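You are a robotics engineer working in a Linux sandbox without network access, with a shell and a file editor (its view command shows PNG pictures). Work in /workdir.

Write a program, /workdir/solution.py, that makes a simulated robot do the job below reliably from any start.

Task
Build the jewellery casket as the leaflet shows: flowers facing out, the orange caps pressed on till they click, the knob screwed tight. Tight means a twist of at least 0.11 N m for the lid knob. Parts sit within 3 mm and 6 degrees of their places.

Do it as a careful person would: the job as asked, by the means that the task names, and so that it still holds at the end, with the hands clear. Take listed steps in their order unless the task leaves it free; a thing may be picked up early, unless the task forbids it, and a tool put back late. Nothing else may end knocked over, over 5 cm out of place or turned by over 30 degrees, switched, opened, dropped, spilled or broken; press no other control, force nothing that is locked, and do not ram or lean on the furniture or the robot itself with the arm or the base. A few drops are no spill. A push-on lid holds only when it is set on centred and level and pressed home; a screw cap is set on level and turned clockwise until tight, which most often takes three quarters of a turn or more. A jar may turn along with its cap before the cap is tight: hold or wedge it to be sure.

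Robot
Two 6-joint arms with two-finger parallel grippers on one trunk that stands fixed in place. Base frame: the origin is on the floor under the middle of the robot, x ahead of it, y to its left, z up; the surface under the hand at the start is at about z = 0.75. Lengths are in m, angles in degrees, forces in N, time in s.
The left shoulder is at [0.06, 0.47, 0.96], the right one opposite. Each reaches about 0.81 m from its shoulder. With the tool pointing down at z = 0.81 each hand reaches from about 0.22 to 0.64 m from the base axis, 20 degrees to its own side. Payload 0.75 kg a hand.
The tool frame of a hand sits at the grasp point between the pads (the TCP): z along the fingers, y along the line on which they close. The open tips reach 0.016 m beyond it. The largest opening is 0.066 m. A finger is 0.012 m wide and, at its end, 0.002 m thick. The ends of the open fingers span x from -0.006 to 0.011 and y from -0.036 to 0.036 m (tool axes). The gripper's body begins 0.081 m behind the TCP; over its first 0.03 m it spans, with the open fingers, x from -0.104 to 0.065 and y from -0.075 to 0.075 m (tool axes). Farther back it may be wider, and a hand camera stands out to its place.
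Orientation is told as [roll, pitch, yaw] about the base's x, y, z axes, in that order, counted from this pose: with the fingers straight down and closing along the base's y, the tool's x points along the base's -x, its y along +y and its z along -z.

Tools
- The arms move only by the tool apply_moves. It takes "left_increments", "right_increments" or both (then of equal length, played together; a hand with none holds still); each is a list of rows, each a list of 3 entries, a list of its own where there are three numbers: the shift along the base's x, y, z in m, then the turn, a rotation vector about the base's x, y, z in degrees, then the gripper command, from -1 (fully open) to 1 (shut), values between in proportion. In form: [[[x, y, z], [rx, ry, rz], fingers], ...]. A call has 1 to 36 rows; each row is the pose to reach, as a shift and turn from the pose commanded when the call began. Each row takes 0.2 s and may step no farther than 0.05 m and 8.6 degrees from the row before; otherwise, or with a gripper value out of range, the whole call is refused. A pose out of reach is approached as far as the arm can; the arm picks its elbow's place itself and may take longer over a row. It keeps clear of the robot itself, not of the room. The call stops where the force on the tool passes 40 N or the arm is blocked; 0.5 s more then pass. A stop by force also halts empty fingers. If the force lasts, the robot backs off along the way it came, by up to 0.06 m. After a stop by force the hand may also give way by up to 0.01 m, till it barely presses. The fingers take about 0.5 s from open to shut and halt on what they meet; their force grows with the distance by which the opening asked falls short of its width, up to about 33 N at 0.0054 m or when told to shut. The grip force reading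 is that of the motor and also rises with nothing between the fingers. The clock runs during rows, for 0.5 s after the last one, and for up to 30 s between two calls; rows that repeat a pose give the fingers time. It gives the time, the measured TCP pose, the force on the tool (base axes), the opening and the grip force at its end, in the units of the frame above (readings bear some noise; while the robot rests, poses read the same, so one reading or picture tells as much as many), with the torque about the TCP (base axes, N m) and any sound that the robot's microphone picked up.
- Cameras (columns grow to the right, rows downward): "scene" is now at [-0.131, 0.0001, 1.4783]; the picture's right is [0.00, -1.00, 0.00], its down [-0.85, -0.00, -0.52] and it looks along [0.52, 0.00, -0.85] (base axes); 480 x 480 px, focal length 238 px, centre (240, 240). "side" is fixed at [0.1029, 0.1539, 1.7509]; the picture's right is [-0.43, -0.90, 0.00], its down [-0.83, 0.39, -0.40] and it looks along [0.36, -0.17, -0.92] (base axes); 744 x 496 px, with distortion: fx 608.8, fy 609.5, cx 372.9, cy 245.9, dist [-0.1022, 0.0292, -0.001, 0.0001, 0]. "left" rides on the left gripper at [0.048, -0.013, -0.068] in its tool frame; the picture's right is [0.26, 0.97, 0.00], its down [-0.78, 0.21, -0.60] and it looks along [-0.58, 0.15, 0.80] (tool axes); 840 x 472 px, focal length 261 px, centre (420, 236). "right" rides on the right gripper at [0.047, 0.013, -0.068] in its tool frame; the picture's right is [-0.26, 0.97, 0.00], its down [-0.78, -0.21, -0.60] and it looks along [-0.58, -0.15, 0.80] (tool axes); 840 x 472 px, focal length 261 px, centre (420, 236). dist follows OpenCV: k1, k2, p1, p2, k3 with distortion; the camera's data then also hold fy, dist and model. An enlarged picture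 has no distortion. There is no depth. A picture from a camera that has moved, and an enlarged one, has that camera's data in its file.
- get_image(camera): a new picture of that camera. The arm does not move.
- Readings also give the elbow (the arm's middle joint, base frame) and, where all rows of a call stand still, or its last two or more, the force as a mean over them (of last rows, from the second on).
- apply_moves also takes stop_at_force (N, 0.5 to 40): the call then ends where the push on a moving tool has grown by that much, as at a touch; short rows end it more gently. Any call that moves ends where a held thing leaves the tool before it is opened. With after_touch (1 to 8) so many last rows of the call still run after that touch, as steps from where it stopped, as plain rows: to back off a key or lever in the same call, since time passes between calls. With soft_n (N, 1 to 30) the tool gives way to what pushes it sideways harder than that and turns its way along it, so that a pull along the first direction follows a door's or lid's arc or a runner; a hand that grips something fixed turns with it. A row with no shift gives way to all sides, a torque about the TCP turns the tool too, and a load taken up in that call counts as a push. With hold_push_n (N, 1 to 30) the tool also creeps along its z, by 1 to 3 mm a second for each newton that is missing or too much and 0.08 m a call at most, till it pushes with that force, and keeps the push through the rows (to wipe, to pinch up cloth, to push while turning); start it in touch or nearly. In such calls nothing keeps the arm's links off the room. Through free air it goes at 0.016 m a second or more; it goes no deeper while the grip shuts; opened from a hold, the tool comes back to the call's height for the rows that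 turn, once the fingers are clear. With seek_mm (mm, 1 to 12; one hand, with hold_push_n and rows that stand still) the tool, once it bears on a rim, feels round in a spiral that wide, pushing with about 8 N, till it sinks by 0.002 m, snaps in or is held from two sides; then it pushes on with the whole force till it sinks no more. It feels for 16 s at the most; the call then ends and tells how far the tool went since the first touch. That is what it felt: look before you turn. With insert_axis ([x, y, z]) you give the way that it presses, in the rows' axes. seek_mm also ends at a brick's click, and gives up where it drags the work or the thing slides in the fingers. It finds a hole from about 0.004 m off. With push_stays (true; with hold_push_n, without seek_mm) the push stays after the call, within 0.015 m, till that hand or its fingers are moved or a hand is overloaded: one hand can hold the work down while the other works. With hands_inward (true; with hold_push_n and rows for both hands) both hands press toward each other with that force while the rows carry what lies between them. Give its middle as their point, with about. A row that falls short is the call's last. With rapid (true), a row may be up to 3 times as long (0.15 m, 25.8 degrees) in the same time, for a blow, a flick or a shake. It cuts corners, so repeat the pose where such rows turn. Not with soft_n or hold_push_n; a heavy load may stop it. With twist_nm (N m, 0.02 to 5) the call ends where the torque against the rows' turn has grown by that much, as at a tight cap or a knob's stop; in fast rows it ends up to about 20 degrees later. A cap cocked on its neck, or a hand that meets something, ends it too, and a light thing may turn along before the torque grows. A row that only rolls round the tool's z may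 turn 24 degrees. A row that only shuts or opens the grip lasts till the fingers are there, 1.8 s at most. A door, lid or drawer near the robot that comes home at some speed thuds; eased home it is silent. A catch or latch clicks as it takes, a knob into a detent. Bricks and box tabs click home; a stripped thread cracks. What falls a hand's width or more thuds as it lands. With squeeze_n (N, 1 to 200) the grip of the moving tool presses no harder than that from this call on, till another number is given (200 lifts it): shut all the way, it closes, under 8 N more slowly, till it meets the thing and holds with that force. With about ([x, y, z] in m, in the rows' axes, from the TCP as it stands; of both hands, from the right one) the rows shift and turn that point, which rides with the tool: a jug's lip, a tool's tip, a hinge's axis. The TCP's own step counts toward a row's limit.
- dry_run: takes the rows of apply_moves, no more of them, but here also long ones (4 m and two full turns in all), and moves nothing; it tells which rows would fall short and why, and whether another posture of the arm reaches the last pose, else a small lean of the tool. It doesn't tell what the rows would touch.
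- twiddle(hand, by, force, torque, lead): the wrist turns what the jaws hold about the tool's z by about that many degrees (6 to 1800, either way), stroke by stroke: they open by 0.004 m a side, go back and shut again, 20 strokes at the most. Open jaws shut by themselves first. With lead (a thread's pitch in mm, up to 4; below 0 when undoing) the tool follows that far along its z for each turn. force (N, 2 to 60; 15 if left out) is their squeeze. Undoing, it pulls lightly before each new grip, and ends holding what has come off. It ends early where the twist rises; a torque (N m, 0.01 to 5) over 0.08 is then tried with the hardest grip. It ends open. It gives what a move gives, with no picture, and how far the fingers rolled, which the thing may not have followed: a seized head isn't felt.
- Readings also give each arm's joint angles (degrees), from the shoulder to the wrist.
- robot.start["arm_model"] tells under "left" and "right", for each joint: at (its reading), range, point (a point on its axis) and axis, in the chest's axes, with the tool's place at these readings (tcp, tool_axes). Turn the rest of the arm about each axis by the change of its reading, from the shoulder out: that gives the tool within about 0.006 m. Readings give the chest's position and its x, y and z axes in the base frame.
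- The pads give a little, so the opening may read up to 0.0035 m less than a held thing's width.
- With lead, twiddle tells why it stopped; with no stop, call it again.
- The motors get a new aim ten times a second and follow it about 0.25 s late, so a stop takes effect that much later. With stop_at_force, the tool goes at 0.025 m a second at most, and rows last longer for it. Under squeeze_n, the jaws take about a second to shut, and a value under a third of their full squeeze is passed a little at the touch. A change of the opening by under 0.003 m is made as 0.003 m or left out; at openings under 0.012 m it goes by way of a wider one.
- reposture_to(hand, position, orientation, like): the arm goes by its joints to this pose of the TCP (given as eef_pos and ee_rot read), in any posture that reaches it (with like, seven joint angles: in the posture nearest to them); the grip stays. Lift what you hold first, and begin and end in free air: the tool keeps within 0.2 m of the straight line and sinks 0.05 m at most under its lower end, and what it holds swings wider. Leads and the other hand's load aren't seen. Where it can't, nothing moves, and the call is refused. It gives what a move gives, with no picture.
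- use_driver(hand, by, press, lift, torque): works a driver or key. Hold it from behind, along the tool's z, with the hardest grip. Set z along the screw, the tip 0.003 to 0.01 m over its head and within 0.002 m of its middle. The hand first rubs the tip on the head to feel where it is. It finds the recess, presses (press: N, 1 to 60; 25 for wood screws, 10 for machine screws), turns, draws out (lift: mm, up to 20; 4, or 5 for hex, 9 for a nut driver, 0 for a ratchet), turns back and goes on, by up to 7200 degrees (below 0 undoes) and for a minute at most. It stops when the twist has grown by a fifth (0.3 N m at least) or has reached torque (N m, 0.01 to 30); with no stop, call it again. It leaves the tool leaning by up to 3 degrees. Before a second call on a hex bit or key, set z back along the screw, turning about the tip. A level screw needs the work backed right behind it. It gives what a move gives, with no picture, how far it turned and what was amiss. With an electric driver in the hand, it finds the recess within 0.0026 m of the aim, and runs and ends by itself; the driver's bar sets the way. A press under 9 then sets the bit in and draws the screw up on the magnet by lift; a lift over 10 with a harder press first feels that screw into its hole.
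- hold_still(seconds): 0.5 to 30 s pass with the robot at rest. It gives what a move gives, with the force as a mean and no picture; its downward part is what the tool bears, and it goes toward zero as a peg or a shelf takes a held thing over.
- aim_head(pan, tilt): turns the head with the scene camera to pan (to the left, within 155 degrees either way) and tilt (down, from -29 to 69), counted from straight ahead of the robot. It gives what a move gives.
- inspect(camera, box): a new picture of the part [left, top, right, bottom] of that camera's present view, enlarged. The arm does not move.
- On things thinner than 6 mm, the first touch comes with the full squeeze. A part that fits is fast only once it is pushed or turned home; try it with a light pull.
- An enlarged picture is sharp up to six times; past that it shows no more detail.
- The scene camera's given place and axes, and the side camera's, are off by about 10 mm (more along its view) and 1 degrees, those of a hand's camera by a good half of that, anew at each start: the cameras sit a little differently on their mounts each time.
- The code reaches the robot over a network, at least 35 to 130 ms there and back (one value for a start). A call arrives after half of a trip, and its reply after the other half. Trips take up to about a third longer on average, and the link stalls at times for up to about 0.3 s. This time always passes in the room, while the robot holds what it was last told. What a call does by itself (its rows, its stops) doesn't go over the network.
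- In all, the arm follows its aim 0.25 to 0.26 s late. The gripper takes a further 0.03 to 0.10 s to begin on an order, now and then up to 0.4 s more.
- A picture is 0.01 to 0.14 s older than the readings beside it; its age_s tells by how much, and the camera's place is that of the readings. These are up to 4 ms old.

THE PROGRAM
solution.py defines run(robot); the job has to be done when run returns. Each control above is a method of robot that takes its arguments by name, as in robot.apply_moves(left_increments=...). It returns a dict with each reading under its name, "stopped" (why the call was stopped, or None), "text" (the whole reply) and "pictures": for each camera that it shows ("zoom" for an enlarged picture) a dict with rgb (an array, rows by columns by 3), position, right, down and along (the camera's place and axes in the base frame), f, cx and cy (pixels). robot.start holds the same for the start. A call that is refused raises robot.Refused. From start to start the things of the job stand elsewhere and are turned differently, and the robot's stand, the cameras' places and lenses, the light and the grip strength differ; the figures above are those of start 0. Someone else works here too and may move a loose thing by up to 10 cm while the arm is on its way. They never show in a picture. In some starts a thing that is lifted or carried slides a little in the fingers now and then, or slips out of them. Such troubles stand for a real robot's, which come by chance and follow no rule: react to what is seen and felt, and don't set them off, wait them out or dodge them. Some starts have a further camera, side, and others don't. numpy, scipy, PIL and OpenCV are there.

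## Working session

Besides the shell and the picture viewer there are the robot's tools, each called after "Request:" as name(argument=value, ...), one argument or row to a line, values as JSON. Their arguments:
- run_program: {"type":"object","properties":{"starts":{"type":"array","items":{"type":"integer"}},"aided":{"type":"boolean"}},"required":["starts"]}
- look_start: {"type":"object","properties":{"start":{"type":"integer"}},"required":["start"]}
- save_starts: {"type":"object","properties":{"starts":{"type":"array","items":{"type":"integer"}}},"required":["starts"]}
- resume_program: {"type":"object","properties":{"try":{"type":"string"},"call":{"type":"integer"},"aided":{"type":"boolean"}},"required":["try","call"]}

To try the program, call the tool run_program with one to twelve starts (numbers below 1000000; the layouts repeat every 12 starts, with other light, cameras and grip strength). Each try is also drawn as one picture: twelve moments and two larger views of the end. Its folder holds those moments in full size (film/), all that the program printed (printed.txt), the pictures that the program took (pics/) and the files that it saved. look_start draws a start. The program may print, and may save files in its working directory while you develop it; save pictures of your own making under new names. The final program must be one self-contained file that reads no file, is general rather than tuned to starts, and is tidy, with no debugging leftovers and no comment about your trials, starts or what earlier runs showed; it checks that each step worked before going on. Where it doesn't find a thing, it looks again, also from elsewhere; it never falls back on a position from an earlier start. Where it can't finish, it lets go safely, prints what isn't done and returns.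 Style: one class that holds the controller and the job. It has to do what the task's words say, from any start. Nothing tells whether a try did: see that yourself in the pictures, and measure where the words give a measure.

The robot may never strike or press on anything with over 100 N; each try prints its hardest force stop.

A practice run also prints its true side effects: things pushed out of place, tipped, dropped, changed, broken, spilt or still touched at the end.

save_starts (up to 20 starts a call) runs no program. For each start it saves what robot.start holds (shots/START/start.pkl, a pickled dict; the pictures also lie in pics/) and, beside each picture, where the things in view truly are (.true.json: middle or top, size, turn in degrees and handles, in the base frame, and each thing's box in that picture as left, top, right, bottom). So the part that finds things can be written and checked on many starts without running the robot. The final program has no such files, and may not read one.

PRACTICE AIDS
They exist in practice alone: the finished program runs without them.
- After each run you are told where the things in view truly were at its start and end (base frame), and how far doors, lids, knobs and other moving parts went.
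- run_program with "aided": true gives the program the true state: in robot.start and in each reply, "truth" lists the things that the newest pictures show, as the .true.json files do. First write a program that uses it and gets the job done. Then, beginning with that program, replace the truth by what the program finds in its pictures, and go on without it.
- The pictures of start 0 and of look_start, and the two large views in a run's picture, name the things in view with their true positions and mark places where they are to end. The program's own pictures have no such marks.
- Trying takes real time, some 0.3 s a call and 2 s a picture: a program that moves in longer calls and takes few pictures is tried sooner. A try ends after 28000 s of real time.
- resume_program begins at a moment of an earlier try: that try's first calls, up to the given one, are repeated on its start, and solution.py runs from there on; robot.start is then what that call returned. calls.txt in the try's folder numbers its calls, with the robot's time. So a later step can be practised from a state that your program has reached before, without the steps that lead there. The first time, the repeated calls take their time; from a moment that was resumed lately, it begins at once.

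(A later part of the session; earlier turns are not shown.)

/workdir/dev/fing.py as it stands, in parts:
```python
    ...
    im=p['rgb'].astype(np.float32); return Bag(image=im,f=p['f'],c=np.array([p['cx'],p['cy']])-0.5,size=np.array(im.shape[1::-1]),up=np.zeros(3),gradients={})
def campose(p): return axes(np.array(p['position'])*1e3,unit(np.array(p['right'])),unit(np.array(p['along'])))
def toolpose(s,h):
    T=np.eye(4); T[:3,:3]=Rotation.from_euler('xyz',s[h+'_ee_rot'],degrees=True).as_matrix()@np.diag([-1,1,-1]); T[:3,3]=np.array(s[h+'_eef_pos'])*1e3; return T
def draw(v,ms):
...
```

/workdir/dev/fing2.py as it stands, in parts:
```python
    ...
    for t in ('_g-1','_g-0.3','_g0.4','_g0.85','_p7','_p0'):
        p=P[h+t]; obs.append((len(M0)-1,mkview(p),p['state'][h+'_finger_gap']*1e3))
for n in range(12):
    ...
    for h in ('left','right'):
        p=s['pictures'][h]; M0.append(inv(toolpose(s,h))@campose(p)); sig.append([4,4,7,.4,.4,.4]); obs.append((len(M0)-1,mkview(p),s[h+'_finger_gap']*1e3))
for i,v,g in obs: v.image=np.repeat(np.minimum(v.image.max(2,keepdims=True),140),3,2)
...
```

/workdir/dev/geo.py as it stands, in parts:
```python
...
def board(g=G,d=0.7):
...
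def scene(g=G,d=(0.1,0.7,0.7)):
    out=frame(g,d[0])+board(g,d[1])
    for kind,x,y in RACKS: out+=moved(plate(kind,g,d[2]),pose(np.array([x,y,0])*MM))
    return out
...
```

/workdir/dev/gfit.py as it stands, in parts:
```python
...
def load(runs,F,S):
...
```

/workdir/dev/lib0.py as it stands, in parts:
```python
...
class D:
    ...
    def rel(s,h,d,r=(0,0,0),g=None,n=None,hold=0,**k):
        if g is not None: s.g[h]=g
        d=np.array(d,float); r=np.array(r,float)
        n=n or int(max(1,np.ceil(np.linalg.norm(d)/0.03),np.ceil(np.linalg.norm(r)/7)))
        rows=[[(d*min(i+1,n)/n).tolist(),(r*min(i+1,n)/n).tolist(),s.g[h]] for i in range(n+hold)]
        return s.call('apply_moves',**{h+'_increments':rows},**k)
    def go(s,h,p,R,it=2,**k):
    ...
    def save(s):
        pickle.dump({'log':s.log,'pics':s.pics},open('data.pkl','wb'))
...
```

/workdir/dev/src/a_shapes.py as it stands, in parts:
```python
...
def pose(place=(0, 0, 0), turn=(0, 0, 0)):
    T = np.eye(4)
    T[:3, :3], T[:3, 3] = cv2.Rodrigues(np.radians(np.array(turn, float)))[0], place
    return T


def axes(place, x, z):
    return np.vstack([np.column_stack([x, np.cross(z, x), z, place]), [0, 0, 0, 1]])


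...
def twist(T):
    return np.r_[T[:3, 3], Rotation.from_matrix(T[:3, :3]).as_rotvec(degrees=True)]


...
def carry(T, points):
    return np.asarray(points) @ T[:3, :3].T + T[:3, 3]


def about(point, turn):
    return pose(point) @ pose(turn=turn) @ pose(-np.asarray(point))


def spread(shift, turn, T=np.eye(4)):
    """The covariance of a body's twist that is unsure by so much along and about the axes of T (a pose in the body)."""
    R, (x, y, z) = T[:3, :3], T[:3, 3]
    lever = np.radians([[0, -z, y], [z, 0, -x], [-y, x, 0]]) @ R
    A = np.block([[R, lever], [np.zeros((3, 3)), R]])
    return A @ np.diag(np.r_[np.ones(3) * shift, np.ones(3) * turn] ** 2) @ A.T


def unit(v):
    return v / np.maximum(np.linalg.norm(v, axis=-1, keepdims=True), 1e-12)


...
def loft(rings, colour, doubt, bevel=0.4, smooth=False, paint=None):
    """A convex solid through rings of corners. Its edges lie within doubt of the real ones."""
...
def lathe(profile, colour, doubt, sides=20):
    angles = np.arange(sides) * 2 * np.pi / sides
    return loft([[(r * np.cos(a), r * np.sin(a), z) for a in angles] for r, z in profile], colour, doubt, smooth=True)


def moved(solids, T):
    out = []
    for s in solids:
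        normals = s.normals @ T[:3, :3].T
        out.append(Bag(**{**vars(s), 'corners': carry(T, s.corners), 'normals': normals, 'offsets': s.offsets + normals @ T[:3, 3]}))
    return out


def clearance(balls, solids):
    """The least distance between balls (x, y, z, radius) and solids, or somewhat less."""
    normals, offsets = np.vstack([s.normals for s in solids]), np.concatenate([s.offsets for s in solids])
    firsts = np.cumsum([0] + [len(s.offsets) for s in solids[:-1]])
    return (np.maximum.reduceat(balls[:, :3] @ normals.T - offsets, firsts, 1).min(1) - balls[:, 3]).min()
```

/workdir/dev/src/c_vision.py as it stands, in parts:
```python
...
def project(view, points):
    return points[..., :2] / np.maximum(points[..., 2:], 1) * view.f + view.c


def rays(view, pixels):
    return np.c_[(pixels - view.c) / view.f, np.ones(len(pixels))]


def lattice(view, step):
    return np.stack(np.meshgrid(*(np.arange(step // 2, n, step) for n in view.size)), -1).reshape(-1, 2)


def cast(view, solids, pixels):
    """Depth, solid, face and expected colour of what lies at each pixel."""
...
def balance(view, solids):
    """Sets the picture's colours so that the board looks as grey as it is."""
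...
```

View /tmp/s.png

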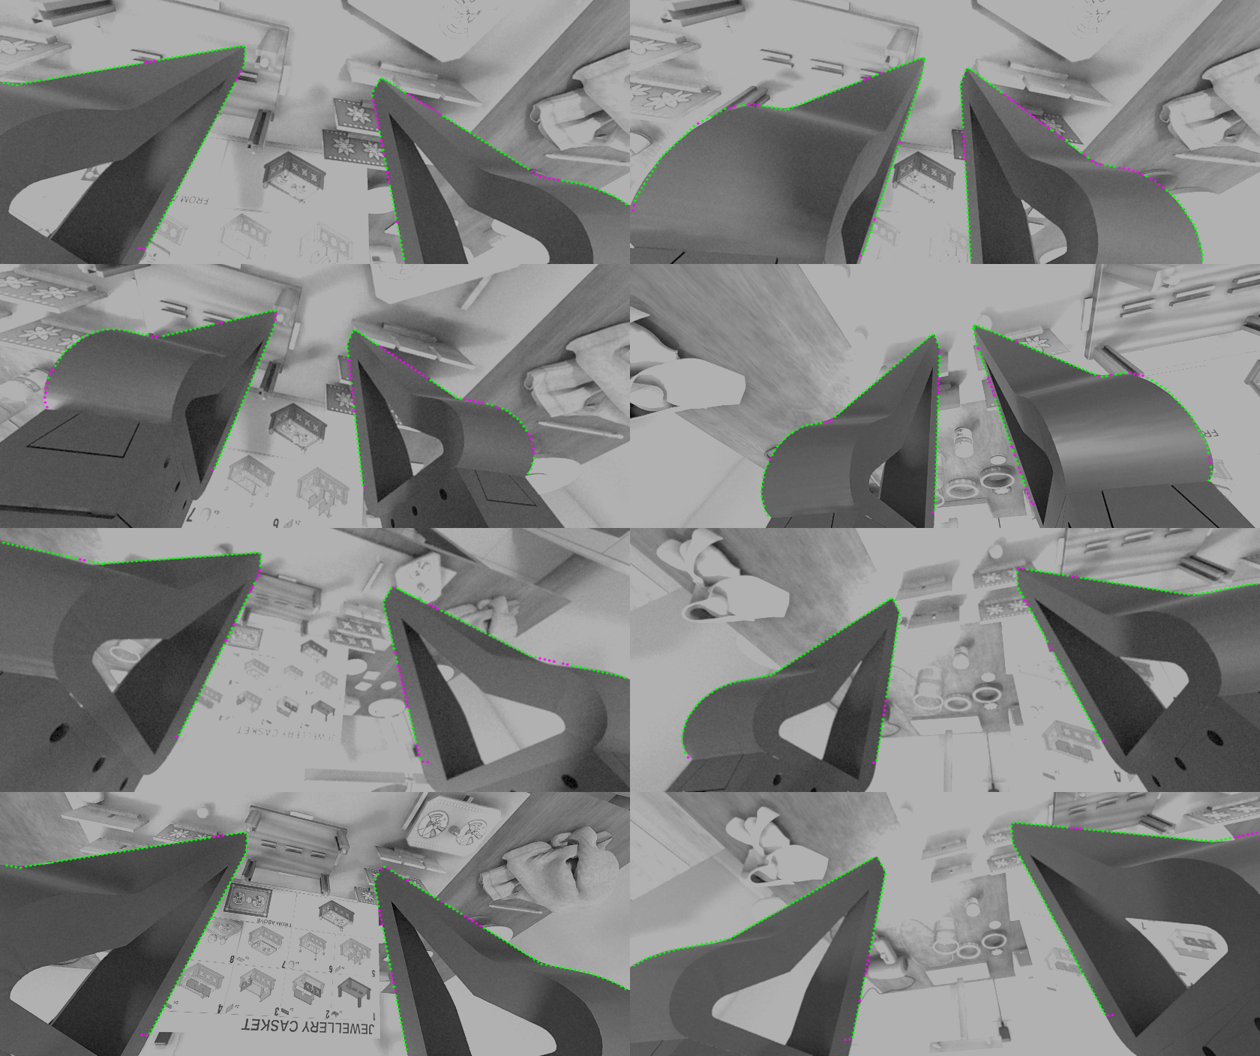

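```bash
cd /workdir
df -h /workdir /tmp | cat; python3 - <<'EOF'
import pickle,numpy as np,cv2
from PIL import Image
ims=[]
def crop(run,tag,x,y,w,h,k):
    D=pickle.load(open(f'runs/{run}/data.pkl','rb')); P={p['tag']:p for p in D['pics']}
    return cv2.resize(P[tag]['rgb'][y:y+h,x:x+w],None,fx=k,fy=k,interpolation=cv2.INTER_CUBIC)
a=crop('008_start7','x',50,310,150,120,4); b=crop('008_start7','x',330,330,150,120,4)
c=crop('007_start5','left_g1',520,40,150,120,4); d=crop('007_start5','right_g1',430,20,150,120,4); e=crop('007_start5','left_g1',0,0,150,120,4); f=crop('007_start7','left_g1',500,0,150,120,4)
Image.fromarray(np.vstack([np.hstack([a,b,c]),np.hstack([d,e,f])])).save('/tmp/s.png')
EOF
```

```text
Filesystem      Size  Used Avail Use% Mounted on
/dev/vda        252G  1.8G   80G   3% /
/dev/vda        252G  1.8G   80G   3% /
```

View /tmp/s.png

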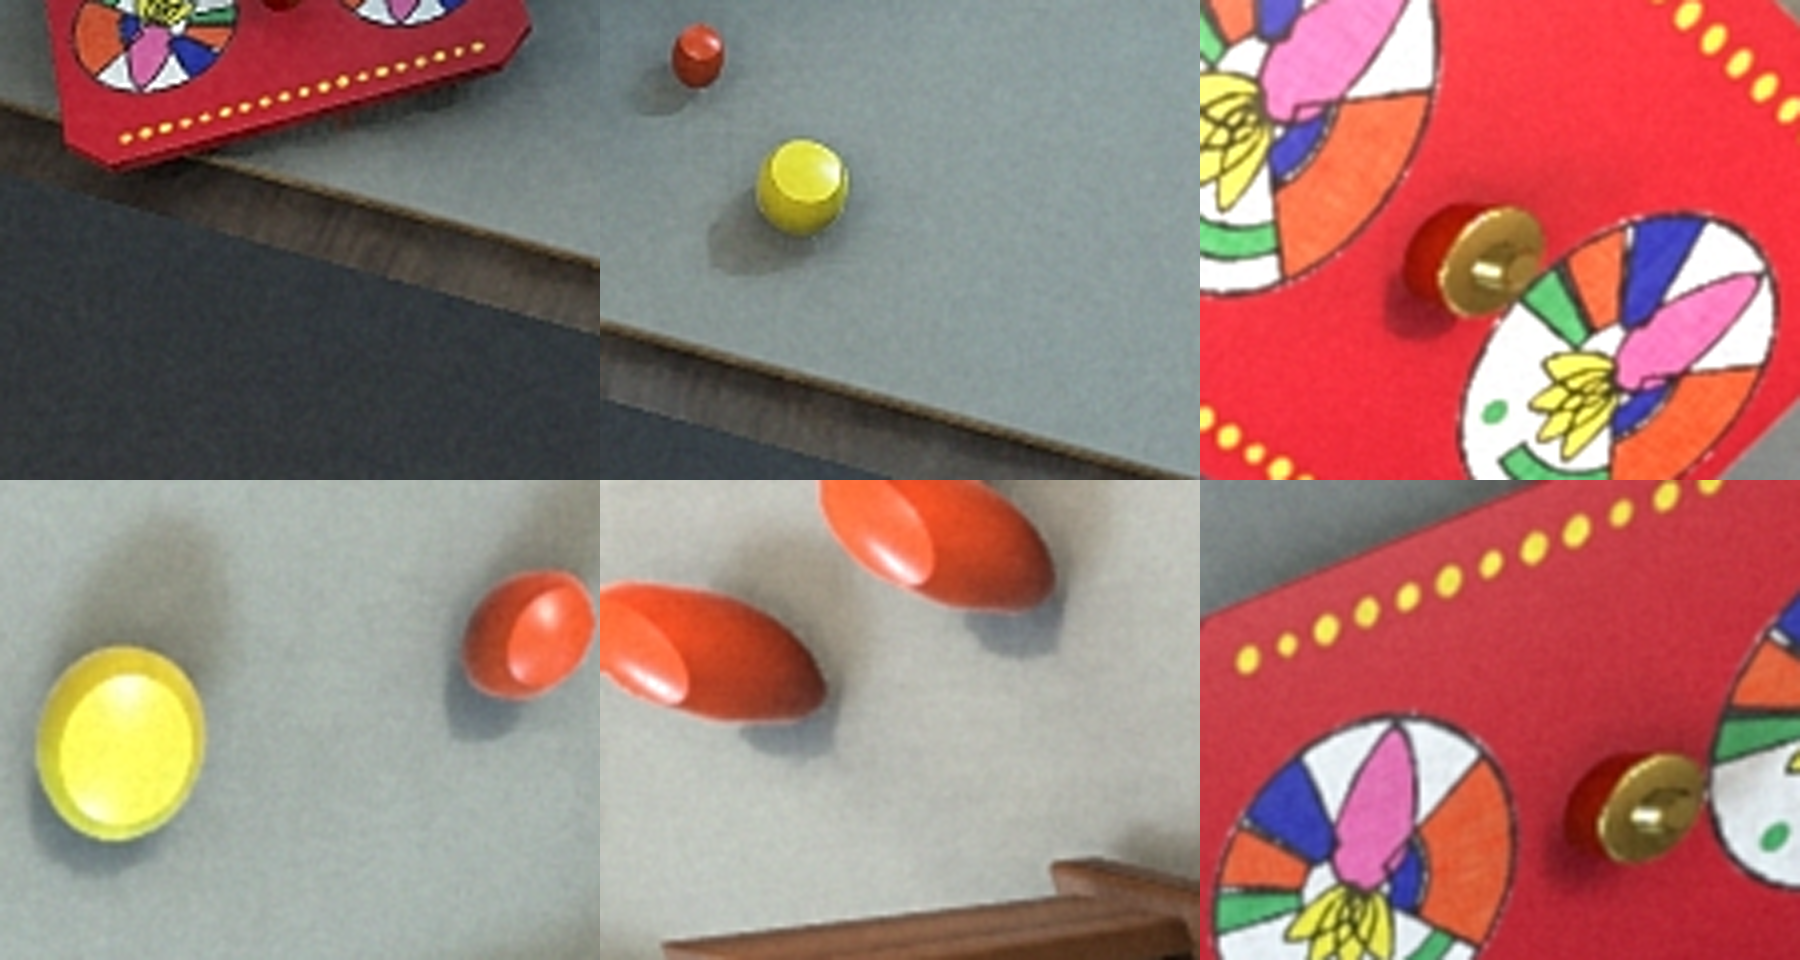

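```bash
cd /workdir/dev/src; cat > b_parts.py <<'EOF'
# The kit. A plate's axes start at the middle of its lower edge, with y along it and its flowers toward -x.

FLOOR, RAIL, CROSS, SHELF, RIM, PEG, TABLE = 10, 15, 31, 52, 61, 69, -8
CORNERS = [(50, -75), (50, 75), (-50, 75), (-50, -75)]


def frame_solids():
    solids = [box((-62, 62), (-87, 87), (0, FLOOR), WALNUT, 0.1, bevel=1.6)]
    for corner in CORNERS:
        sx, sy = np.sign(corner)
        for xs, ys in (((46, 58), (71, 83)), ((42, 47), (67, 72)), ((53, 58), (67, 71)), ((42, 46), (78, 83))):
            solids.append(box(sx * np.array(xs), sy * np.array(ys), (FLOOR, RIM), WALNUT, 0.1))
        solids += moved([lathe([(2.55, RIM), (2.55, 66.7), (1.5, 68.8)], WOOD, 0.1, 12)], pose((*corner, 0)))
    return solids + [box((3 * s, 7 * s), ys, (FLOOR, RAIL), WALNUT, 0.1) for s in (-1, 1) for ys in ((-62, -34), (-16, 16), (34, 62))]


def board_solids():
    strips = [((63.5 * s, 69.8 * s), (-20, 20), (0, 4.5)) for s in (-1, 1)] + [((-20, 20), (88.5 * s, 94.8 * s), (0, 4.5)) for s in (-1, 1)]
    strips += [((x + 3 * s, x + 9 * s), (y - 35, y + 35), (0, 9.6)) for _, x, y in RACKS for s in (-1, 1)]
    return [box((-200, 110), (-370, 370), (TABLE, 0), GREY, 1)] + [box(*strip, WOOD, 0.5) for strip in strips]


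def plate(name, half, height, pieces, holds, seats, face=WOOD):
    solids = [box((-2.5, 2.5), ys, zs, WOOD, 0.1, paint={0: face}) for ys, zs in pieces]
    grips = []
    for end, lean, along in product((-1, 1), range(-20, 51, 5), holds):
        x, z = (carry(pose(turn=X * end * lean), v) for v in (Y * end, -Z))
        grips.append((axes(np.array([0, along, height - 17]) - 16 * z - 3 * x, x, z), (lean / 30) ** 2 + (along / 40) ** 2))
    balls = [(0, y, z, 2.5) for y in np.linspace(2.5 - half, half - 2.5, 15) for z in (2.5, height / 2)]
    return Bag(name=name, flat=True, solids=solids, half=half, height=height, width=5, grips=grips, balls=np.array(balls),
               seats=seats, turns=(0,) if face != WOOD else (0, 180), face=face)


RACKS = [('long panel', 15, 225), ('long panel', 70, 225), ('short panel', 10, -175), ('short panel', 70, -175),
         ('long divider', -40, 225), ('short divider', 10, -300), ('short divider', 70, -300)]
KINDS = {kind.name: kind for kind in (
    plate('long panel', 70.4, 50.8, [((-70.4, 70.4), (0, 50.8))], range(-40, 41, 10),
          [pose((50, 0, FLOOR), 180 * Z), pose((-50, 0, FLOOR))], BLUE),
    plate('short panel', 45.4, 50.8, [((-45.4, 45.4), (0, 50.8))], range(-20, 21, 10),
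          [pose((0, 75, FLOOR), -90 * Z), pose((0, -75, FLOOR), 90 * Z)], GREEN),
    plate('long divider', 71.5, 41.8, [((-71.5, 71.5), (0, 21))] + [(ys, (21, 41.8)) for ys in ((-71.5, -28), (-22, 22), (28, 71.5))],
          (-45, -8, 0, 8, 45), [pose((0, 0, FLOOR))]),
    plate('short divider', 46.4, 41.8, [((-46.4, 46.4), (21, 41.8)), ((-46.4, -3), (0, 21)), ((3, 46.4), (0, 21))],
          range(-30, 31, 5), [pose((0, 25, FLOOR), 90 * Z), pose((0, -25, FLOOR), 90 * Z)]))}
FRAME, BOARD = frame_solids(), board_solids()
SURROUNDINGS = [box((-260, 600), (-900, 900), (-100, TABLE), GREY, 9),
                loft([[(105, y, TABLE), (400, y, TABLE), (400, y, 260), (300, y, 260)] for y in (-190, 250)], GREY, 9)]


# The robot. Joint angles run from the waist to the wrist's roll, each counted about +z or +y of the upright arm.

JOINTS = [(Z, (0, 0, 0)), (Y, (59.55, 0, 300)), (Y, (0, 0, 300)), (Z, (0, 0, 0)), (Y, (0, 0, 0)), (Z, (0, 0, 199.8))]
STIFFNESS = np.radians([43, 265, 227, 10.4, 37, 10.4]) * 1000
FRICTION = np.array([0.18, 0.9, 0.3, 0.13, 0.22, 0.25])
DOWN, OPEN, SHUT = np.diag([-1.0, 1, -1, 1]), 66, 0


def chain(q):
    """The poses of the six joints and of the tool, from the shoulder."""
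    T, poses = np.eye(4), []
    for angle, (axis, link) in zip(q, JOINTS):
        poses.append(T @ pose(turn=axis * angle))
        T = poses[-1].copy()
        T[:3, 3] += T[:3, :3] @ link
    return poses + [T]


def solve(T):
    """The joint angles for tool poses from the shoulder, and how far the wrist has to reach."""
    x, y, z = np.moveaxis(T[..., :3, 3] - 199.8 * T[..., :3, 2], -1, 0)
    upper, kink = np.hypot(59.55, 300), np.arctan2(59.55, 300)
    waist, reach = np.arctan2(y, x), np.sqrt(x * x + y * y + z * z)
    bend = np.arccos(np.clip((reach ** 2 - upper ** 2 - 300 ** 2) / (600 * upper), -1, 1))
    shoulder = np.arctan2(np.hypot(x, y), z) - np.arctan2(300 * np.sin(bend), upper + 300 * np.cos(bend)) - kink
    c, s, cw, sw = (f(a)[..., None] for a in (shoulder + bend + kink, waist) for f in (np.cos, np.sin))
    out, across, up = cw * T[..., 0, :] + sw * T[..., 1, :], cw * T[..., 1, :] - sw * T[..., 0, :], T[..., 2, :]
    under, ahead = c * out - s * up, s * out + c * up
    wrist = np.arctan2(across[..., 2], under[..., 2]), np.arccos(np.clip(ahead[..., 2], -1, 1)), np.arctan2(ahead[..., 1], -ahead[..., 0])
    return np.degrees(np.stack([waist, shoulder, bend + kink, *wrist], -1)), reach


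def strain(T):
    """How ill tool poses from the shoulder suit the arm; infinite where it cannot work in them."""
    q, reach = solve(T)
    cost = (np.maximum(reach - 540, 0) / 30) ** 2 + (np.maximum(40 - q[..., 4], 0) / 15) ** 2 + (q[..., 3] / 120) ** 2
    able = (reach < 597) & (reach > 200) & (np.abs(q - [0, -10, 90, 0, 66, 0]) < [120, 72, 90, 130, 51, 162]).all(-1)
    return np.where(able, cost + (q[..., 5] / 250) ** 2, np.inf)


def levers(poses, point):
    """The torque on each joint for each newton at the point."""
    joints = np.array(poses[:6])
    return np.cross([T[:3, :3] @ axis for T, (axis, _) in zip(poses, JOINTS)], point - joints[:, :3, 3])


def sag(q):
    """How far the joints give under the arm's own weight."""
    poses, torque = chain(q), np.zeros(6)
    for joint, point, weight in ((1, (30, 0, 150), 8), (2, (0, 0, 150), 2.5), (5, (-8, 0, 85), 6.5)):
        torque[:joint + 1] -= levers(poses, carry(poses[joint], point))[:joint + 1, 2] * weight
    return torque / STIFFNESS


def finger_solids(gap):
    """The fingers' wedges and rounded knuckles, then their carriages, in the tool's axes."""
    wedge = [(8.1, 16.5), (21.1, -48), (-25.1, -48), (-1.7, 16.5)]
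    knuckle = [(16.75 + 10.3 * np.cos(a), -48.75 + 10.3 * np.sin(a)) for a in np.arange(16) * np.pi / 8]
    shapes = [(wedge, ((0, 0.101), (1.9, 0.439)), 0.2), (knuckle, ((7.5, 0), (26.85, 0)), 0.4),
              ([(19, -48), (19, -81), (-22, -81), (-26, -48)], ((7, 0), (27, 0)), 1)]
    return [loft([[(x, side * (gap / 2 + y + slope * (16.5 - z)), z) for x, z in shape] for y, slope in faces], BLACK, doubt, bevel=0)
            for shape, faces, doubt in shapes for side in (-1, 1)]


def hand_balls(gap, lens):
    """Balls that fill the hand, in the tool's axes."""
    balls = [(*(lens + [5, 0, -7]), 17), (-12, 0, -112, 34), (0, 0, -160, 38), (0, 0, -200, 48)]
    balls += [(x, y, -90, 15) for x in (-8, 16) for y in range(-65, 66, 26)] + [(x, y, z, 19) for x, z in ((-97, -108), (-75, -117)) for y in (-9, 9)]
    for side in (-1, 1):
        balls.append((0, side * (gap / 2 + 17), -66, 25))
        for back in (1, 5, 10, 16, 24, 33, 43, 54, 65):
            r = 0.95 + 0.17 * back
            balls += [(x, side * (gap / 2 + 0.1 * back + r), 16.5 - back, r) for x in np.linspace(r - 1.7 - 0.37 * back, 8.1 + 0.28 * back - r, 3)]
    return np.array(balls)


def carry_balls(T, balls):
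    return np.c_[carry(T, balls[:, :3]), balls[:, 3]]


def ease(t):
    t = np.clip(t, 0, 1)
    return t * t * (3 - 2 * t)


def lifted(T, height):
    return pose(height * Z) @ T


EOF
cat > d_job.py <<'EOF'
class Unfinished(Exception):
    """The job cannot be carried on."""


class CasketBuilder:
    """Holds what is believed about the arms and the parts, moves the arms and does the job.

    The arms' readings are a few degrees off, so a Kalman filter keeps the board's place (x, y, z, yaw), the frame's play
    in its jig (x, y, yaw) and both arms' joint offsets, and corrects them with every picture from a hand.
    """

    def __init__(self, robot):
        self.robot, self.rng = robot, np.random.default_rng(0)
        self.belief = np.r_[480.0, 100, 758, np.zeros(16)]
        self.cov = np.diag(np.r_[12, 12, 3, 1.5, 0.5, 0.5, 0.3, [1.5, 1.5, 1.5, 2.5, 2.5, 3] * 2] ** 2)
        self.arms = [Bag(name=name, side=side, shoulder=pose((60, 470 * side, 960)), slots=np.arange(6) + first, opening=OPEN,
                         trim=np.zeros((3, 6)), aim=None, load=None, seen=np.zeros(6))
                     for name, side, first in (('left', 1, 7), ('right', -1, 13))]
        self.read(robot.start)
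        for arm in self.arms:
            arm.mount = inv(arm.shoulder @ chain(arm.q)[6]) @ self.as_view(robot.start['pictures'][arm.name]).T
        self.things = [Bag(kind=KINDS[name], T=pose((x, y, 0)), seat=None) for name, x, y in RACKS]

    # What is believed

    def read(self, reply):
        for arm in self.arms:
            turn = Rotation.from_euler('xyz', reply[arm.name + '_ee_rot'], degrees=True).as_rotvec(degrees=True)
            arm.q = solve(inv(arm.shoulder) @ pose(np.array(reply[arm.name + '_eef_pos']) * 1000, turn) @ DOWN)[0]
            arm.gap = reply[arm.name + '_finger_gap'] * 1000
        return reply

    def base(self, arm):
        return inv(pose(self.belief[:3], self.belief[3] * Z)) @ arm.shoulder

    def joints(self, arm):
        return arm.q + self.belief[arm.slots]

    def tool(self, arm):
        return self.base(arm) @ chain(self.joints(arm))[6]

    def frame(self):
        return pose((*self.belief[4:6], 0), self.belief[6] * Z)

    def place(self, thing):
        """A thing's pose; its T counts from the tool that holds it, from the frame once it is fitted, else from the board."""
        for arm in self.arms:
            if arm.load is thing:
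                return self.tool(arm) @ thing.T
        return thing.T if thing.seat is None else self.frame() @ thing.T

    def solids(self, things):
        return [s for thing in things for s in moved(thing.kind.solids, self.place(thing))]

    def resting(self, but=None):
        return [thing for thing in self.things if thing is not but and all(arm.load is not thing for arm in self.arms)]

    def scenery(self, but=None):
        return BOARD + moved(FRAME, self.frame()) + self.solids(self.resting(but))

    # Looking

    @staticmethod
    def as_view(picture):
        image = picture['rgb'].astype(np.float32)
        right, along = unit(np.array([picture['right'], picture['along']], float))
        T = axes(np.array(picture['position']) * 1000, unit(right - along * (right @ along)), along)
        return Bag(image=image, size=np.array(image.shape[1::-1]), f=picture['f'], c=np.array([picture['cx'], picture['cy']]) - 0.5,
                   T=T, up=T[2, :3], gradients={}, hand=[])

    def picture(self, camera, region=None):
        reply = self.robot.get_image(camera=camera) if region is None else self.robot.inspect(camera=camera, box=region)
        return self.as_view(reply['pictures'][camera if region is None else 'zoom'])

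    def fit(self, view, solids, T, cov, others, enough=0.5, tries=3, spacing=6):
        """The best of a few fits of a body expected at T (camera's axes), or the first that finds enough of its edges."""
        best = None
        for _ in range(tries):
            found = fit(view, solids, T, cov, others, self.rng, spacing)
            best = found if best is None or found.share > best.share else best
            if best.share >= enough:
                break
        return best

    def overview(self):
        """An enlarged picture of the whole board from the head, with the camera's pose fitted to the board."""
        self.read(self.robot.aim_head(pan=float(np.degrees(np.arctan2(self.belief[1], self.belief[0] + 90))), tilt=52))
        wide, scenery = self.picture('scene'), self.scenery()
        if self.cov[0, 0] > 100:
            self.belief[:4] = self.find_board(wide, scenery)
        site = pose(self.belief[:3], self.belief[3] * Z)
        uv = project(wide, carry(inv(wide.T) @ site, list(product((-230, 160), (-450, 450), (0,)))))
        size = min(np.ptp(uv, axis=0).max(), wide.size.min() - 1)
        corner = np.clip((uv.min(0) + uv.max(0) - size) / 2, 0, wide.size - size - 1)
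        view = self.picture('scene', [int(v) for v in (*corner, *(corner.astype(int) + int(size)))])
        T = inv(view.T) @ site
        balance(view, moved(scenery, T))
        found = self.fit(view, scenery, T, spread(12, 1.5) + spread(5, 0.7, inv(T)), [], spacing=4)
        if found.share < 0.25:
            raise Unfinished('the board was not found')
        view.T = inv(found.T)
        return view

    def find_board(self, view, scenery):
        """The board's x, y, z and yaw at which its colours agree best with the picture's."""
        T = inv(view.T) @ pose(self.belief[:3])
        pixels = lattice(view, 2)
        depth, which, _, colour = cast(view, moved(scenery, T), pixels)
        keep = (which > 0) | ((which == 0) & (self.rng.random(len(which)) < 0.25))
        points = carry(inv(T), rays(view, pixels[keep]) * depth[keep, None])
        wanted = (colour[keep] - colour[keep].mean(0)) @ OPPONENT.T
        colours = cv2.GaussianBlur(view.image @ OPPONENT.T, (0, 0), 1.2)

        def agreement(site):
            uv = project(view, carry(inv(view.T) @ pose(site[:3], site[3] * Z), points))
            seen = colours[tuple(np.clip(uv.round().astype(int), 0, view.size - 1).T[::-1])]
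            return (seen * wanted).sum() / np.linalg.norm(seen - seen.mean(0))

        best = max(product(range(340, 660, 12), range(-200, 340, 12), (758,), range(-20, 21, 10)), key=agreement)
        return max((best + np.array(step) for step in product(range(-12, 13, 4), range(-12, 13, 4), (0,), range(-8, 9, 2))), key=agreement)

    def find_mount(self, arm):
        """Finds where the camera sits on the hand from the outline of the fingers. Tells whether it did."""
        view = self.picture(arm.name)
        view.image, view.up = np.minimum(view.image.max(2, keepdims=True), 140).repeat(3, 2), np.zeros(3)
        fingers, T = finger_solids(arm.gap), inv(arm.mount)
        cov = spread((4, 4, 8), 0.4, arm.mount)
        for _ in range(4):
            found = self.fit(view, fingers[:4], T, cov, moved(fingers[4:], T), 0.8)
            T, cov = found.T, spread((2, 2, 4), 0.3, arm.mount)
        if found.share > 0.55:
            arm.mount = inv(T)
        return found.share > 0.55

    def register(self, view, arm, solids, others, origin):
        """Fits solids that stand at origin() to a hand's picture and corrects the belief. Tells whether they were found."""
        prior = self.belief.copy()

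        def expected(belief):
            self.belief = belief
            T = inv(self.tool(arm) @ arm.mount) @ origin()
            self.belief = prior
            return T

        T = expected(prior)
        H = np.array([twist(inv(T) @ expected(prior + step)) for step in np.eye(len(prior)) * 0.01]).T * 100
        cov = H @ self.cov @ H.T + spread(0.05, 0.02)
        found = self.fit(view, solids, T, cov, moved(others, T @ inv(origin())) + view.hand, 0.45)
        if found.share < 0.3 or found.count < 15:
            return False
        gain, belief = self.cov @ H.T @ inv(cov), prior
        for _ in range(3):
            belief = prior + gain @ (twist(inv(expected(belief)) @ found.T) + H @ (belief - prior))
        self.belief, self.cov = belief, self.cov - gain @ (cov - found.cov) @ gain.T
        return True

    def look(self, arm, but=None, close=False):
        """A picture from a hand, by which the belief is corrected; close: for work on the frame, which may have shifted."""
        self.read(self.robot.hold_still(seconds=0.5))
        view = self.picture(arm.name)
        travelled = min(np.abs(arm.q - arm.seen).max() / 25, 1)
        self.cov[arm.slots, arm.slots] += np.array([0.08, 0.08, 0.1, 0.22, 0.22, 0.22]) ** 2 * (0.08 + travelled)
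        arm.seen = arm.q
        T = inv(self.tool(arm) @ arm.mount)
        view.up, view.fingers = T[:3, 2], moved(finger_solids(arm.gap), inv(arm.mount))
        view.hand = view.fingers + (moved(self.solids([arm.load]), T) if arm.load else [])
        fixed = BOARD + moved(FRAME, self.frame())
        loose = [Bag(**{**vars(s), 'doubt': 1.0}) for s in self.solids(self.resting(but))]
        unsure = self.solids([but]) if but and but is not arm.load else []
        balance(view, moved(fixed + loose, T) + view.hand)
        view.located = self.register(view, arm, fixed + loose, unsure, lambda: np.eye(4))
        if close:
            self.cov[4:7, 4:7] += np.diag([0.4, 0.4, 0.2]) ** 2
            view.located = self.register(view, arm, FRAME, BOARD + loose + unsure, self.frame)
        view.T = self.tool(arm) @ arm.mount
        return view

    def measure(self, view, thing, shift, turn, least=0.4):
        """Corrects a thing's pose, which is unsure by so much along and about its own axes. Tells whether it was found."""
        T = inv(view.T) @ self.place(thing)
        others = moved(self.scenery(thing), inv(view.T)) + (view.fingers if any(arm.load is thing for arm in self.arms) else view.hand)
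        found = self.fit(view, thing.kind.solids, T, spread(shift, turn), others, spacing=3)
        if found.share < least or found.count < 10:
            return False
        thing.T = thing.T @ inv(T) @ found.T
        return True

    # Moving

    def play(self, arm, path, opening=None, push=None, free=True, **options):
        """Leads the joints along a path, allowing for their sag and friction; push adds to the angles asked for."""
        arm.opening = arm.opening if opening is None else opening
        at, side, run, aims = self.joints(arm), np.zeros(6, int), np.zeros(6), []
        for k, q in enumerate(path):
            way = np.sign(q - at).astype(int)
            goes = (np.abs(q - at) > 0.02 + 0.08 * FRICTION) | ((way == side) & (way != 0))
            run = np.where(goes, np.abs(q - at) + run * (way == side), run)
            at, side = np.where(goes, q, at), np.where(goes, way, side)
            asked = at - self.belief[arm.slots] - sag(at) + FRICTION * side + arm.trim[side, range(6)]
            aims.append(arm.shoulder @ chain(asked + (0 if push is None else push[k]))[6])
        for first in range(0, len(aims), 36):
            rows = [[((T[:3, 3] - arm.aim[:3, 3]) / 1000).tolist(), twist(T @ inv(arm.aim))[3:].tolist(), 1 - 2 * arm.opening / OPEN]
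                    for T in aims[first:first + 36]]
            reply = self.read(self.robot.apply_moves(**{arm.name + '_increments': rows}, **options))
            arm.aim = aims[first + len(rows) - 1]
            if reply['stopped']:
                self.restart(arm, chain(arm.q)[6])
                return reply
        if free:
            arm.trim[side, range(6)] += 0.4 * np.clip(at - self.joints(arm), -0.5, 0.5) * (run > 0.1)
        return reply

    def restart(self, arm, T):
        """Sends the arm to a pose from its shoulder, as it reads, so that it is known what the arm was last asked for."""
        arm.aim = arm.shoulder @ T
        turn = Rotation.from_matrix((arm.aim @ DOWN)[:3, :3]).as_euler('xyz', degrees=True)
        self.read(self.robot.reposture_to(hand=arm.name, position=(arm.aim[:3, 3] / 1000).tolist(), orientation=turn.tolist()))

    def angles(self, arm, T):
        return solve(inv(self.base(arm)) @ T)[0]

    def move(self, arm, T, speed=12, hold=1, **more):
        """Moves the tool straight to T, by about speed mm a row."""
        start = self.tool(arm)
        shift, turn = T[:3, 3] - start[:3, 3], twist(inv(start) @ T)[3:]
        count = int(np.ceil(max(np.linalg.norm(shift) / speed, np.linalg.norm(turn) / 3.5, 1)))
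        shares = list(ease(np.arange(1, count + 1) / count)) + [1] * hold
        return self.play(arm, [self.angles(arm, pose(shift * s) @ start @ pose(turn=turn * s)) for s in shares], **more)

    def settle(self, arm, T, within=1.0, tries=3, **more):
        """Moves the tool to T and corrects until the readings put the fingertips within so many mm of it."""
        for _ in range(tries):
            self.move(arm, T, **more)
            tips = [(x, 0, 16) for x in (-40, 40)]
            if np.abs((carry(self.tool(arm), tips) - carry(T, tips)) * [1, 1, 0.6]).max() < within:
                break

    def bulk(self, arm, opening):
        balls = hand_balls(opening, arm.mount[:3, 3])
        return np.vstack([balls, carry_balls(arm.load.T, arm.load.kind.balls)]) if arm.load else balls

    def travel(self, arm, goal, opening=None):
        """Swings the arm to the joint angles goal, raising its shoulder on the way as far as is needed to keep clear."""
        start, base = self.joints(arm), self.base(arm)
        balls, solids = self.bulk(arm, max(arm.gap, opening or 0)), self.scenery() + SURROUNDINGS
        t = np.linspace(0, 1, 41)
        best = None
        for lift in (0, 4, 8, 13, 19, 26):
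            path = start + np.outer(ease(t * 1.4 - 0.2) if lift else t, goal - start)
            path[:, 1] -= lift * ease(t * 4) * ease(4 - t * 4)
            poses = [base @ chain(q)[6] for q in path]
            room = np.array([clearance(carry_balls(T, balls), solids) for T in poses])
            spare = (room - np.minimum(np.minimum(room[0] + 100 * t, room[-1] + 100 * (1 - t)) - 3, 25)).min()
            if best is None or spare > best[0]:
                best = spare, path, poses
            if spare > 0:
                break
        _, path, poses = best
        steps = np.abs([twist(inv(a) @ b) for a, b in zip(poses, poses[1:])]).reshape(-1, 2, 3)
        clock = np.r_[0, np.maximum((np.linalg.norm(steps, axis=2) / [28, 6]).max(1), np.abs(np.diff(path, axis=0)).max(1) / 9).cumsum()]
        count = int(np.ceil(clock[-1])) + 3
        pace = np.minimum(np.minimum(np.arange(1, count + 1) / 2, np.arange(count, 0, -1) / 3.5), 1).cumsum()
        rows = np.array([np.interp(pace / pace[-1] * clock[-1], clock, column) for column in path.T]).T
        self.play(arm, [*rows, goal], opening)

    def park(self, arm):
        rest = np.array([25 * arm.side, -35, 125, 0, 85, 0])
        if arm.aim is None:
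            self.restart(arm, chain(rest)[6])
        elif np.abs(self.joints(arm) - rest).max() > 8:
            self.travel(arm, rest)

    def visit(self, arm, T, opening=None):
        """Brings the tool to T from wherever it is, with the other arm out of the way."""
        self.park(self.arms[arm.side > 0])
        self.travel(arm, self.angles(arm, T), opening)

    def grip(self, arm, opening, **options):
        arm.opening = opening
        return self.read(self.robot.apply_moves(**{arm.name + '_increments': [[[0, 0, 0], [0, 0, 0], 1 - 2 * opening / OPEN]] * 2}, **options))

    def viewpoint(self, arm, point, distance):
        """A tool pose that suits the arm and from which its camera sees the point."""
        stances = [(pose(point, Z * yaw) @ pose(turn=Y * lean) @ DOWN @ pose((-20, 0, -distance)), lean)
                   for yaw in range(0, 360, 20) for lean in range(-10, 61, 10)]
        costs = strain(inv(self.base(arm)) @ np.array([T for T, _ in stances])) + [((lean - 15) / 30) ** 2 for _, lean in stances]
        balls, solids = self.bulk(arm, OPEN), self.scenery() + SURROUNDINGS
        for k in np.argsort(costs):
            if np.isfinite(costs[k]) and clearance(carry_balls(stances[k][0], balls), solids) > 25:
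                return stances[k][0]
        return None

    # Planning

    def grip_costs(self, arm, kind):
        """What speaks against each grip of a part, the more if the hand's camera cannot see the part's near end."""
        view = Bag(f=261, c=np.array([420, 236]), up=Z)
        costs = np.array([cost for _, cost in kind.grips])
        if kind.flat:
            ends = [carry(inv(G @ arm.mount), [(0, np.sign(G[1, 0]) * kind.half, z) for z in (0, kind.height)]) for G, _ in kind.grips]
            uv = project(view, np.vstack(ends))
            hidden = (uv[:, 1] < 12) | (cast(view, moved(finger_solids(5), inv(arm.mount)), uv + [0, 10])[1] >= 0)
            costs = costs + hidden.reshape(-1, 2) @ [2.5, 0.7]
        return costs

    def spots(self, thing):
        """Poses on the board in which the thing could be set down to be taken up anew."""
        solids, balls = self.scenery(thing)[1:], thing.kind.balls
        poses = [pose((x, y, 0), Z * yaw) for x in (-165, -135, -105) for y in range(-160, 161, 40) for yaw in range(0, 360, 30)]
        return [T for T in poses if carry(T, balls[:, :3])[:, 0].min() > -190 and clearance(carry_balls(T, balls), solids) > 14]

    def plan(self, thing, goals):
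        """The next leg on a thing's best way to one of the goals: the arm, its grip, the pose to bring it to, and whether that is a goal."""
        kind, poses = thing.kind, np.array([thing.T] + goals + self.spots(thing))
        grips = np.array([G for G, _ in kind.grips])
        tools, solids = poses[:, None] @ grips, self.scenery(thing) + SURROUNDINGS
        heights = np.array([pose(Z * (70 if 0 < k <= len(goals) else 35)) for k in range(len(poses))])[:, None]
        costs = np.array([(strain(inv(self.base(arm)) @ tools) + strain(inv(self.base(arm)) @ heights @ tools)
                           + self.grip_costs(arm, kind)) / 2 for arm in self.arms])
        balls, checked = [hand_balls(kind.width + 16, arm.mount[:3, 3]) for arm in self.arms], set()
        ends = slice(1, 1 + len(goals))
        while True:
            out = (costs[:, :1] + costs).transpose(1, 0, 2).reshape(len(poses), -1)
            back = (costs[:, ends].min(1, keepdims=True) + costs).transpose(1, 0, 2).reshape(len(poses), -1)
            totals = out.min(1) + back.min(1) + 3
            totals[0], totals[ends] = np.inf, out[ends].min(1)
            stop = totals.argmin()
            if not np.isfinite(totals[stop]):
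                return None
            a, g = divmod(out[stop].argmin(), len(grips))
            stances = [(a, 0, g), (a, stop, g)]
            if stop > len(goals):
                b, h = divmod(back[stop].argmin(), len(grips))
                stances += [(b, stop, h), (b, 1 + costs[b, ends, h].argmin(), h)]
            if checked.issuperset(stances):
                return Bag(arm=self.arms[a], grip=grips[g], to=poses[stop], goal=stop - 1 if stop <= len(goals) else None, cost=totals[stop])
            for stance in set(stances) - checked:
                room = clearance(carry_balls(tools[stance[1:]], balls[stance[0]]), solids)
                costs[stance] += np.inf if room < 2 else max(6 - room, 0) / 4
                checked.add(stance)

    # Handling

    def holds(self, arm):
        return arm.load.kind.width - 4.6 < arm.gap < arm.load.kind.width + 3

    def pick(self, arm, thing, grip):
        """Takes a thing up. Tells whether it is in the hand."""
        self.visit(arm, lifted(thing.T @ grip, 45), OPEN)
        if not self.measure(self.look(arm, thing), thing, (2, 3, 0.3), (0.1, 1, 1.5)):
            return False
        self.move(arm, lifted(thing.T @ grip, 24), opening=thing.kind.width + 24)
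        if not self.measure(self.look(arm, thing), thing, (1, 1, 0.3), (0.1, 0.5, 0.5)):
            return False
        self.settle(arm, thing.T @ grip, opening=thing.kind.width + 14)
        self.grip(arm, SHUT)
        view = self.look(arm, thing)
        self.measure(view, thing, (1.5, 0.7, 0.3), (0.15, 3, 1.5))
        thing.T, arm.load = inv(self.tool(arm)) @ thing.T, thing
        if self.holds(arm):
            self.move(arm, lifted(self.tool(arm), 28), speed=7, free=False)
        if not self.holds(arm):
            self.release(arm)
        return arm.load is thing

    def release(self, arm, seat=None):
        thing = arm.load
        T = self.place(thing)
        thing.T, thing.seat, arm.load = T if seat is None else inv(self.frame()) @ T, seat, None
        self.grip(arm, thing.kind.width + 14)
        self.move(arm, lifted(self.tool(arm), 45), speed=10)

    def check_load(self, arm):
        """Looks how the thing lies in the hand and where the frame is. Tells whether it is still held."""
        view = self.look(arm, close=True)
        return self.holds(arm) and self.measure(view, arm.load, (1.5, 1, 1), (0.7, 2.5, 1.5))

    def steer(self, arm, T, **more):
        """Moves the held thing to T."""
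        return self.move(arm, T @ inv(arm.load.T), **more)

    def sway(self, arm, T, way, point, pivot, force):
        """Aims the held thing at T and works the point (on it) to and fro along way (its axes), about the pivot if there is one."""
        q = self.angles(arm, T @ inv(arm.load.T))
        poses, local = chain(q), inv(self.base(arm)) @ T
        torque = (levers(poses, carry(local, point)) - (0 if pivot is None else levers(poses, carry(local, pivot)))) @ local[:3, :3] @ way
        give = torque / STIFFNESS * [1, 0, 0, 1, 1, 1]
        give *= force + (0.4 + force) / np.radians(give @ torque)
        swings = np.array([0.7, 1, 0.3, -0.7, -1, -0.3, 0.5, 0, 0])
        self.play(arm, [q + give * swing for swing in swings], free=False)

    def lower(self, arm, T, point, way=X, pivot=None, step=2.0, patience=3):
        """Lowers the held thing to T, watching a point on it, in steps too short to press hard. Tells whether it got there."""
        stalls = 0
        for _ in range(40):
            left = carry(self.place(arm.load), point)[2] - carry(T, point)[2]
            if left < 0.7:
                return True
            if stalls > patience or not self.holds(arm):
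                return False
            aim = lifted(T, max(left - (2.0 if stalls else step), -0.3))
            if stalls:
                self.sway(arm, aim, way, point, pivot, 0.35 * stalls)
            else:
                self.steer(arm, aim, speed=3, free=False)
            gained = left - carry(self.place(arm.load), point)[2] + carry(T, point)[2]
            stalls = 0 if gained > 0.4 * min(left, 2.0 if stalls else step) else stalls + 1
        return False

    def line_up(self, arm, T, points, height, within=0.3):
        """Brings the held thing down to so high over T, with the points on it closely over their places."""
        for k in range(7):
            now = self.place(arm.load)
            miss = (carry(now, points) - carry(T, points)) @ T[:3, :3]
            over = miss[:, 2].min()
            if np.abs(miss * [1, 0.5, 0]).max() < within + 0.03 * k and over < height + 1.2:
                return
            self.steer(arm, lifted(T, max(height, min(over - 0.3, (over + height) / 2))), speed=4)

    def set_down(self, arm, T):
        """Stands the held thing on the board."""
        thing = arm.load
        self.visit(arm, lifted(T, 30) @ inv(thing.T))
        if self.check_load(arm):
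            self.steer(arm, lifted(T, 7), speed=8)
            self.steer(arm, lifted(T, 3))
            self.lower(arm, lifted(T, -2), np.zeros(3), patience=0)
        self.release(arm)
        thing.T = pose(thing.T[:3, 3] * [1, 1, 0], Z * np.degrees(np.arctan2(thing.T[1, 0], thing.T[0, 0])))

    def slide_in(self, arm, seat):
        """Slides the held plate into its seat, one lower corner ahead of the other. Tells whether it is down."""
        kind = arm.load.kind
        end = np.sign(inv(arm.load.T)[1, 0])
        first, second = Y * end * kind.half, -Y * end * kind.half

        def at(height, slant=0, inward=0):
            tilt = about(first, -X * end * np.degrees(slant / kind.half / 2))
            return self.frame() @ seat @ pose((0, -end * inward, height - FLOOR)) @ tilt

        panel = kind.face != WOOD
        self.visit(arm, at(RIM + 22, 5, 1.2) @ inv(arm.load.T))
        for _ in range(4):
            if not self.check_load(arm):
                return False
            self.steer(arm, at(RIM + 9, 5, 1.2), speed=5)
            if not self.check_load(arm):
                return False
            self.line_up(arm, at(RIM, 5, 1.2), [first, second], 2, 0.3 if panel else 0.8)
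            entered = (self.lower(arm, at(RIM - 3, 5, 1.2), first, X if panel else Y)
                       and self.lower(arm, at(RIM - 8, 5, -0.8), second, X if panel else Y, first if panel else None))
            if entered and self.check_load(arm) and max(carry(self.place(arm.load), [first, second])[:, 2]) < RIM - 1:
                break
            self.steer(arm, lifted(self.place(arm.load), 12), speed=5, free=False)
            self.steer(arm, at(RIM + 18, 5, 1.2), speed=5)
        else:
            return False
        self.lower(arm, at(RIM - 10), second, step=5)
        self.lower(arm, at(FLOOR + 8), np.zeros(3), step=7)
        self.lower(arm, at(FLOOR), np.zeros(3), step=3)
        return self.place(arm.load)[2, 3] < FLOOR + 2

    # The job

    def prepare(self):
        for arm in self.arms:
            self.park(arm)
        self.overview()
        for arm in self.arms:
            for distance in (190, 150, 170):
                self.visit(arm, self.viewpoint(arm, np.array([-20, 70 * arm.side, 20]), distance))
                if self.find_mount(arm) and self.look(arm).located:
                    break
            else:
                raise Unfinished(f'the {arm.name} camera could not be calibrated')

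    def fit_part(self, kind):
        """Brings one more part of a kind to a free seat."""
        for _ in range(8):
            seats = [S @ pose(turn=Z * turn) for S in kind.seats for turn in kind.turns
                     if not any(t.seat is not None and t.kind is kind and np.allclose(t.seat[:3, 3], S[:3, 3]) for t in self.things)]
            legs = [(self.plan(t, [self.frame() @ S for S in seats]), t) for t in self.things if t.kind is kind and t.seat is None]
            legs = [(leg, t) for leg, t in legs if leg]
            if not legs:
                break
            leg, thing = min(legs, key=lambda pair: pair[0].cost)
            if not self.pick(leg.arm, thing, leg.grip):
                continue
            if leg.goal is None:
                self.set_down(leg.arm, leg.to)
            elif self.slide_in(leg.arm, seats[leg.goal]):
                self.release(leg.arm, seats[leg.goal])
                self.measure(self.look(leg.arm, thing, close=True), thing, (0.5, 1, 2), (1, 1, 0.3))
                return
            else:
                break
        raise Unfinished(f'a {kind.name} is not fitted')

    def build(self):
        for kind in KINDS.values():
            while any(t.kind is kind and t.seat is None for t in self.things):
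                self.fit_part(kind)


def run(robot):
    builder = CasketBuilder(robot)
    builder.prepare()
    builder.build()
EOF
cat > ../build.py <<'EOF'
import glob
src=''.join(open(f).read() for f in sorted(glob.glob('/workdir/dev/src/*.py')))
open('/workdir/dev/casket.py','w').write(src)
EOF
cat > ../t9.py <<'EOF'
import pickle,time,json,glob
from casket import *
np.set_printoptions(precision=1,suppress=True,linewidth=200)
for n in range(12):
    s=pickle.load(open(f'../shots/{n}/start.pkl','rb')); b=CasketBuilder(Bag(start=s))
    t=json.load(open(glob.glob(f'../shots/{n}/pics/*scene.true.json')[0]))['things']
    F=[np.array(x['centre']) for x in t if x['name']=='casket frame'][0]*1e3
    t0=time.time(); site=b.find_board(b.as_view(s['pictures']['scene']),b.scenery()); print(n,F[:2],site,round(time.time()-t0,1))
    b.belief[:2]=F[:2]
    for kind in KINDS.values():
        while any(t.kind is kind and t.seat is None for t in b.things):
            t0=time.time()
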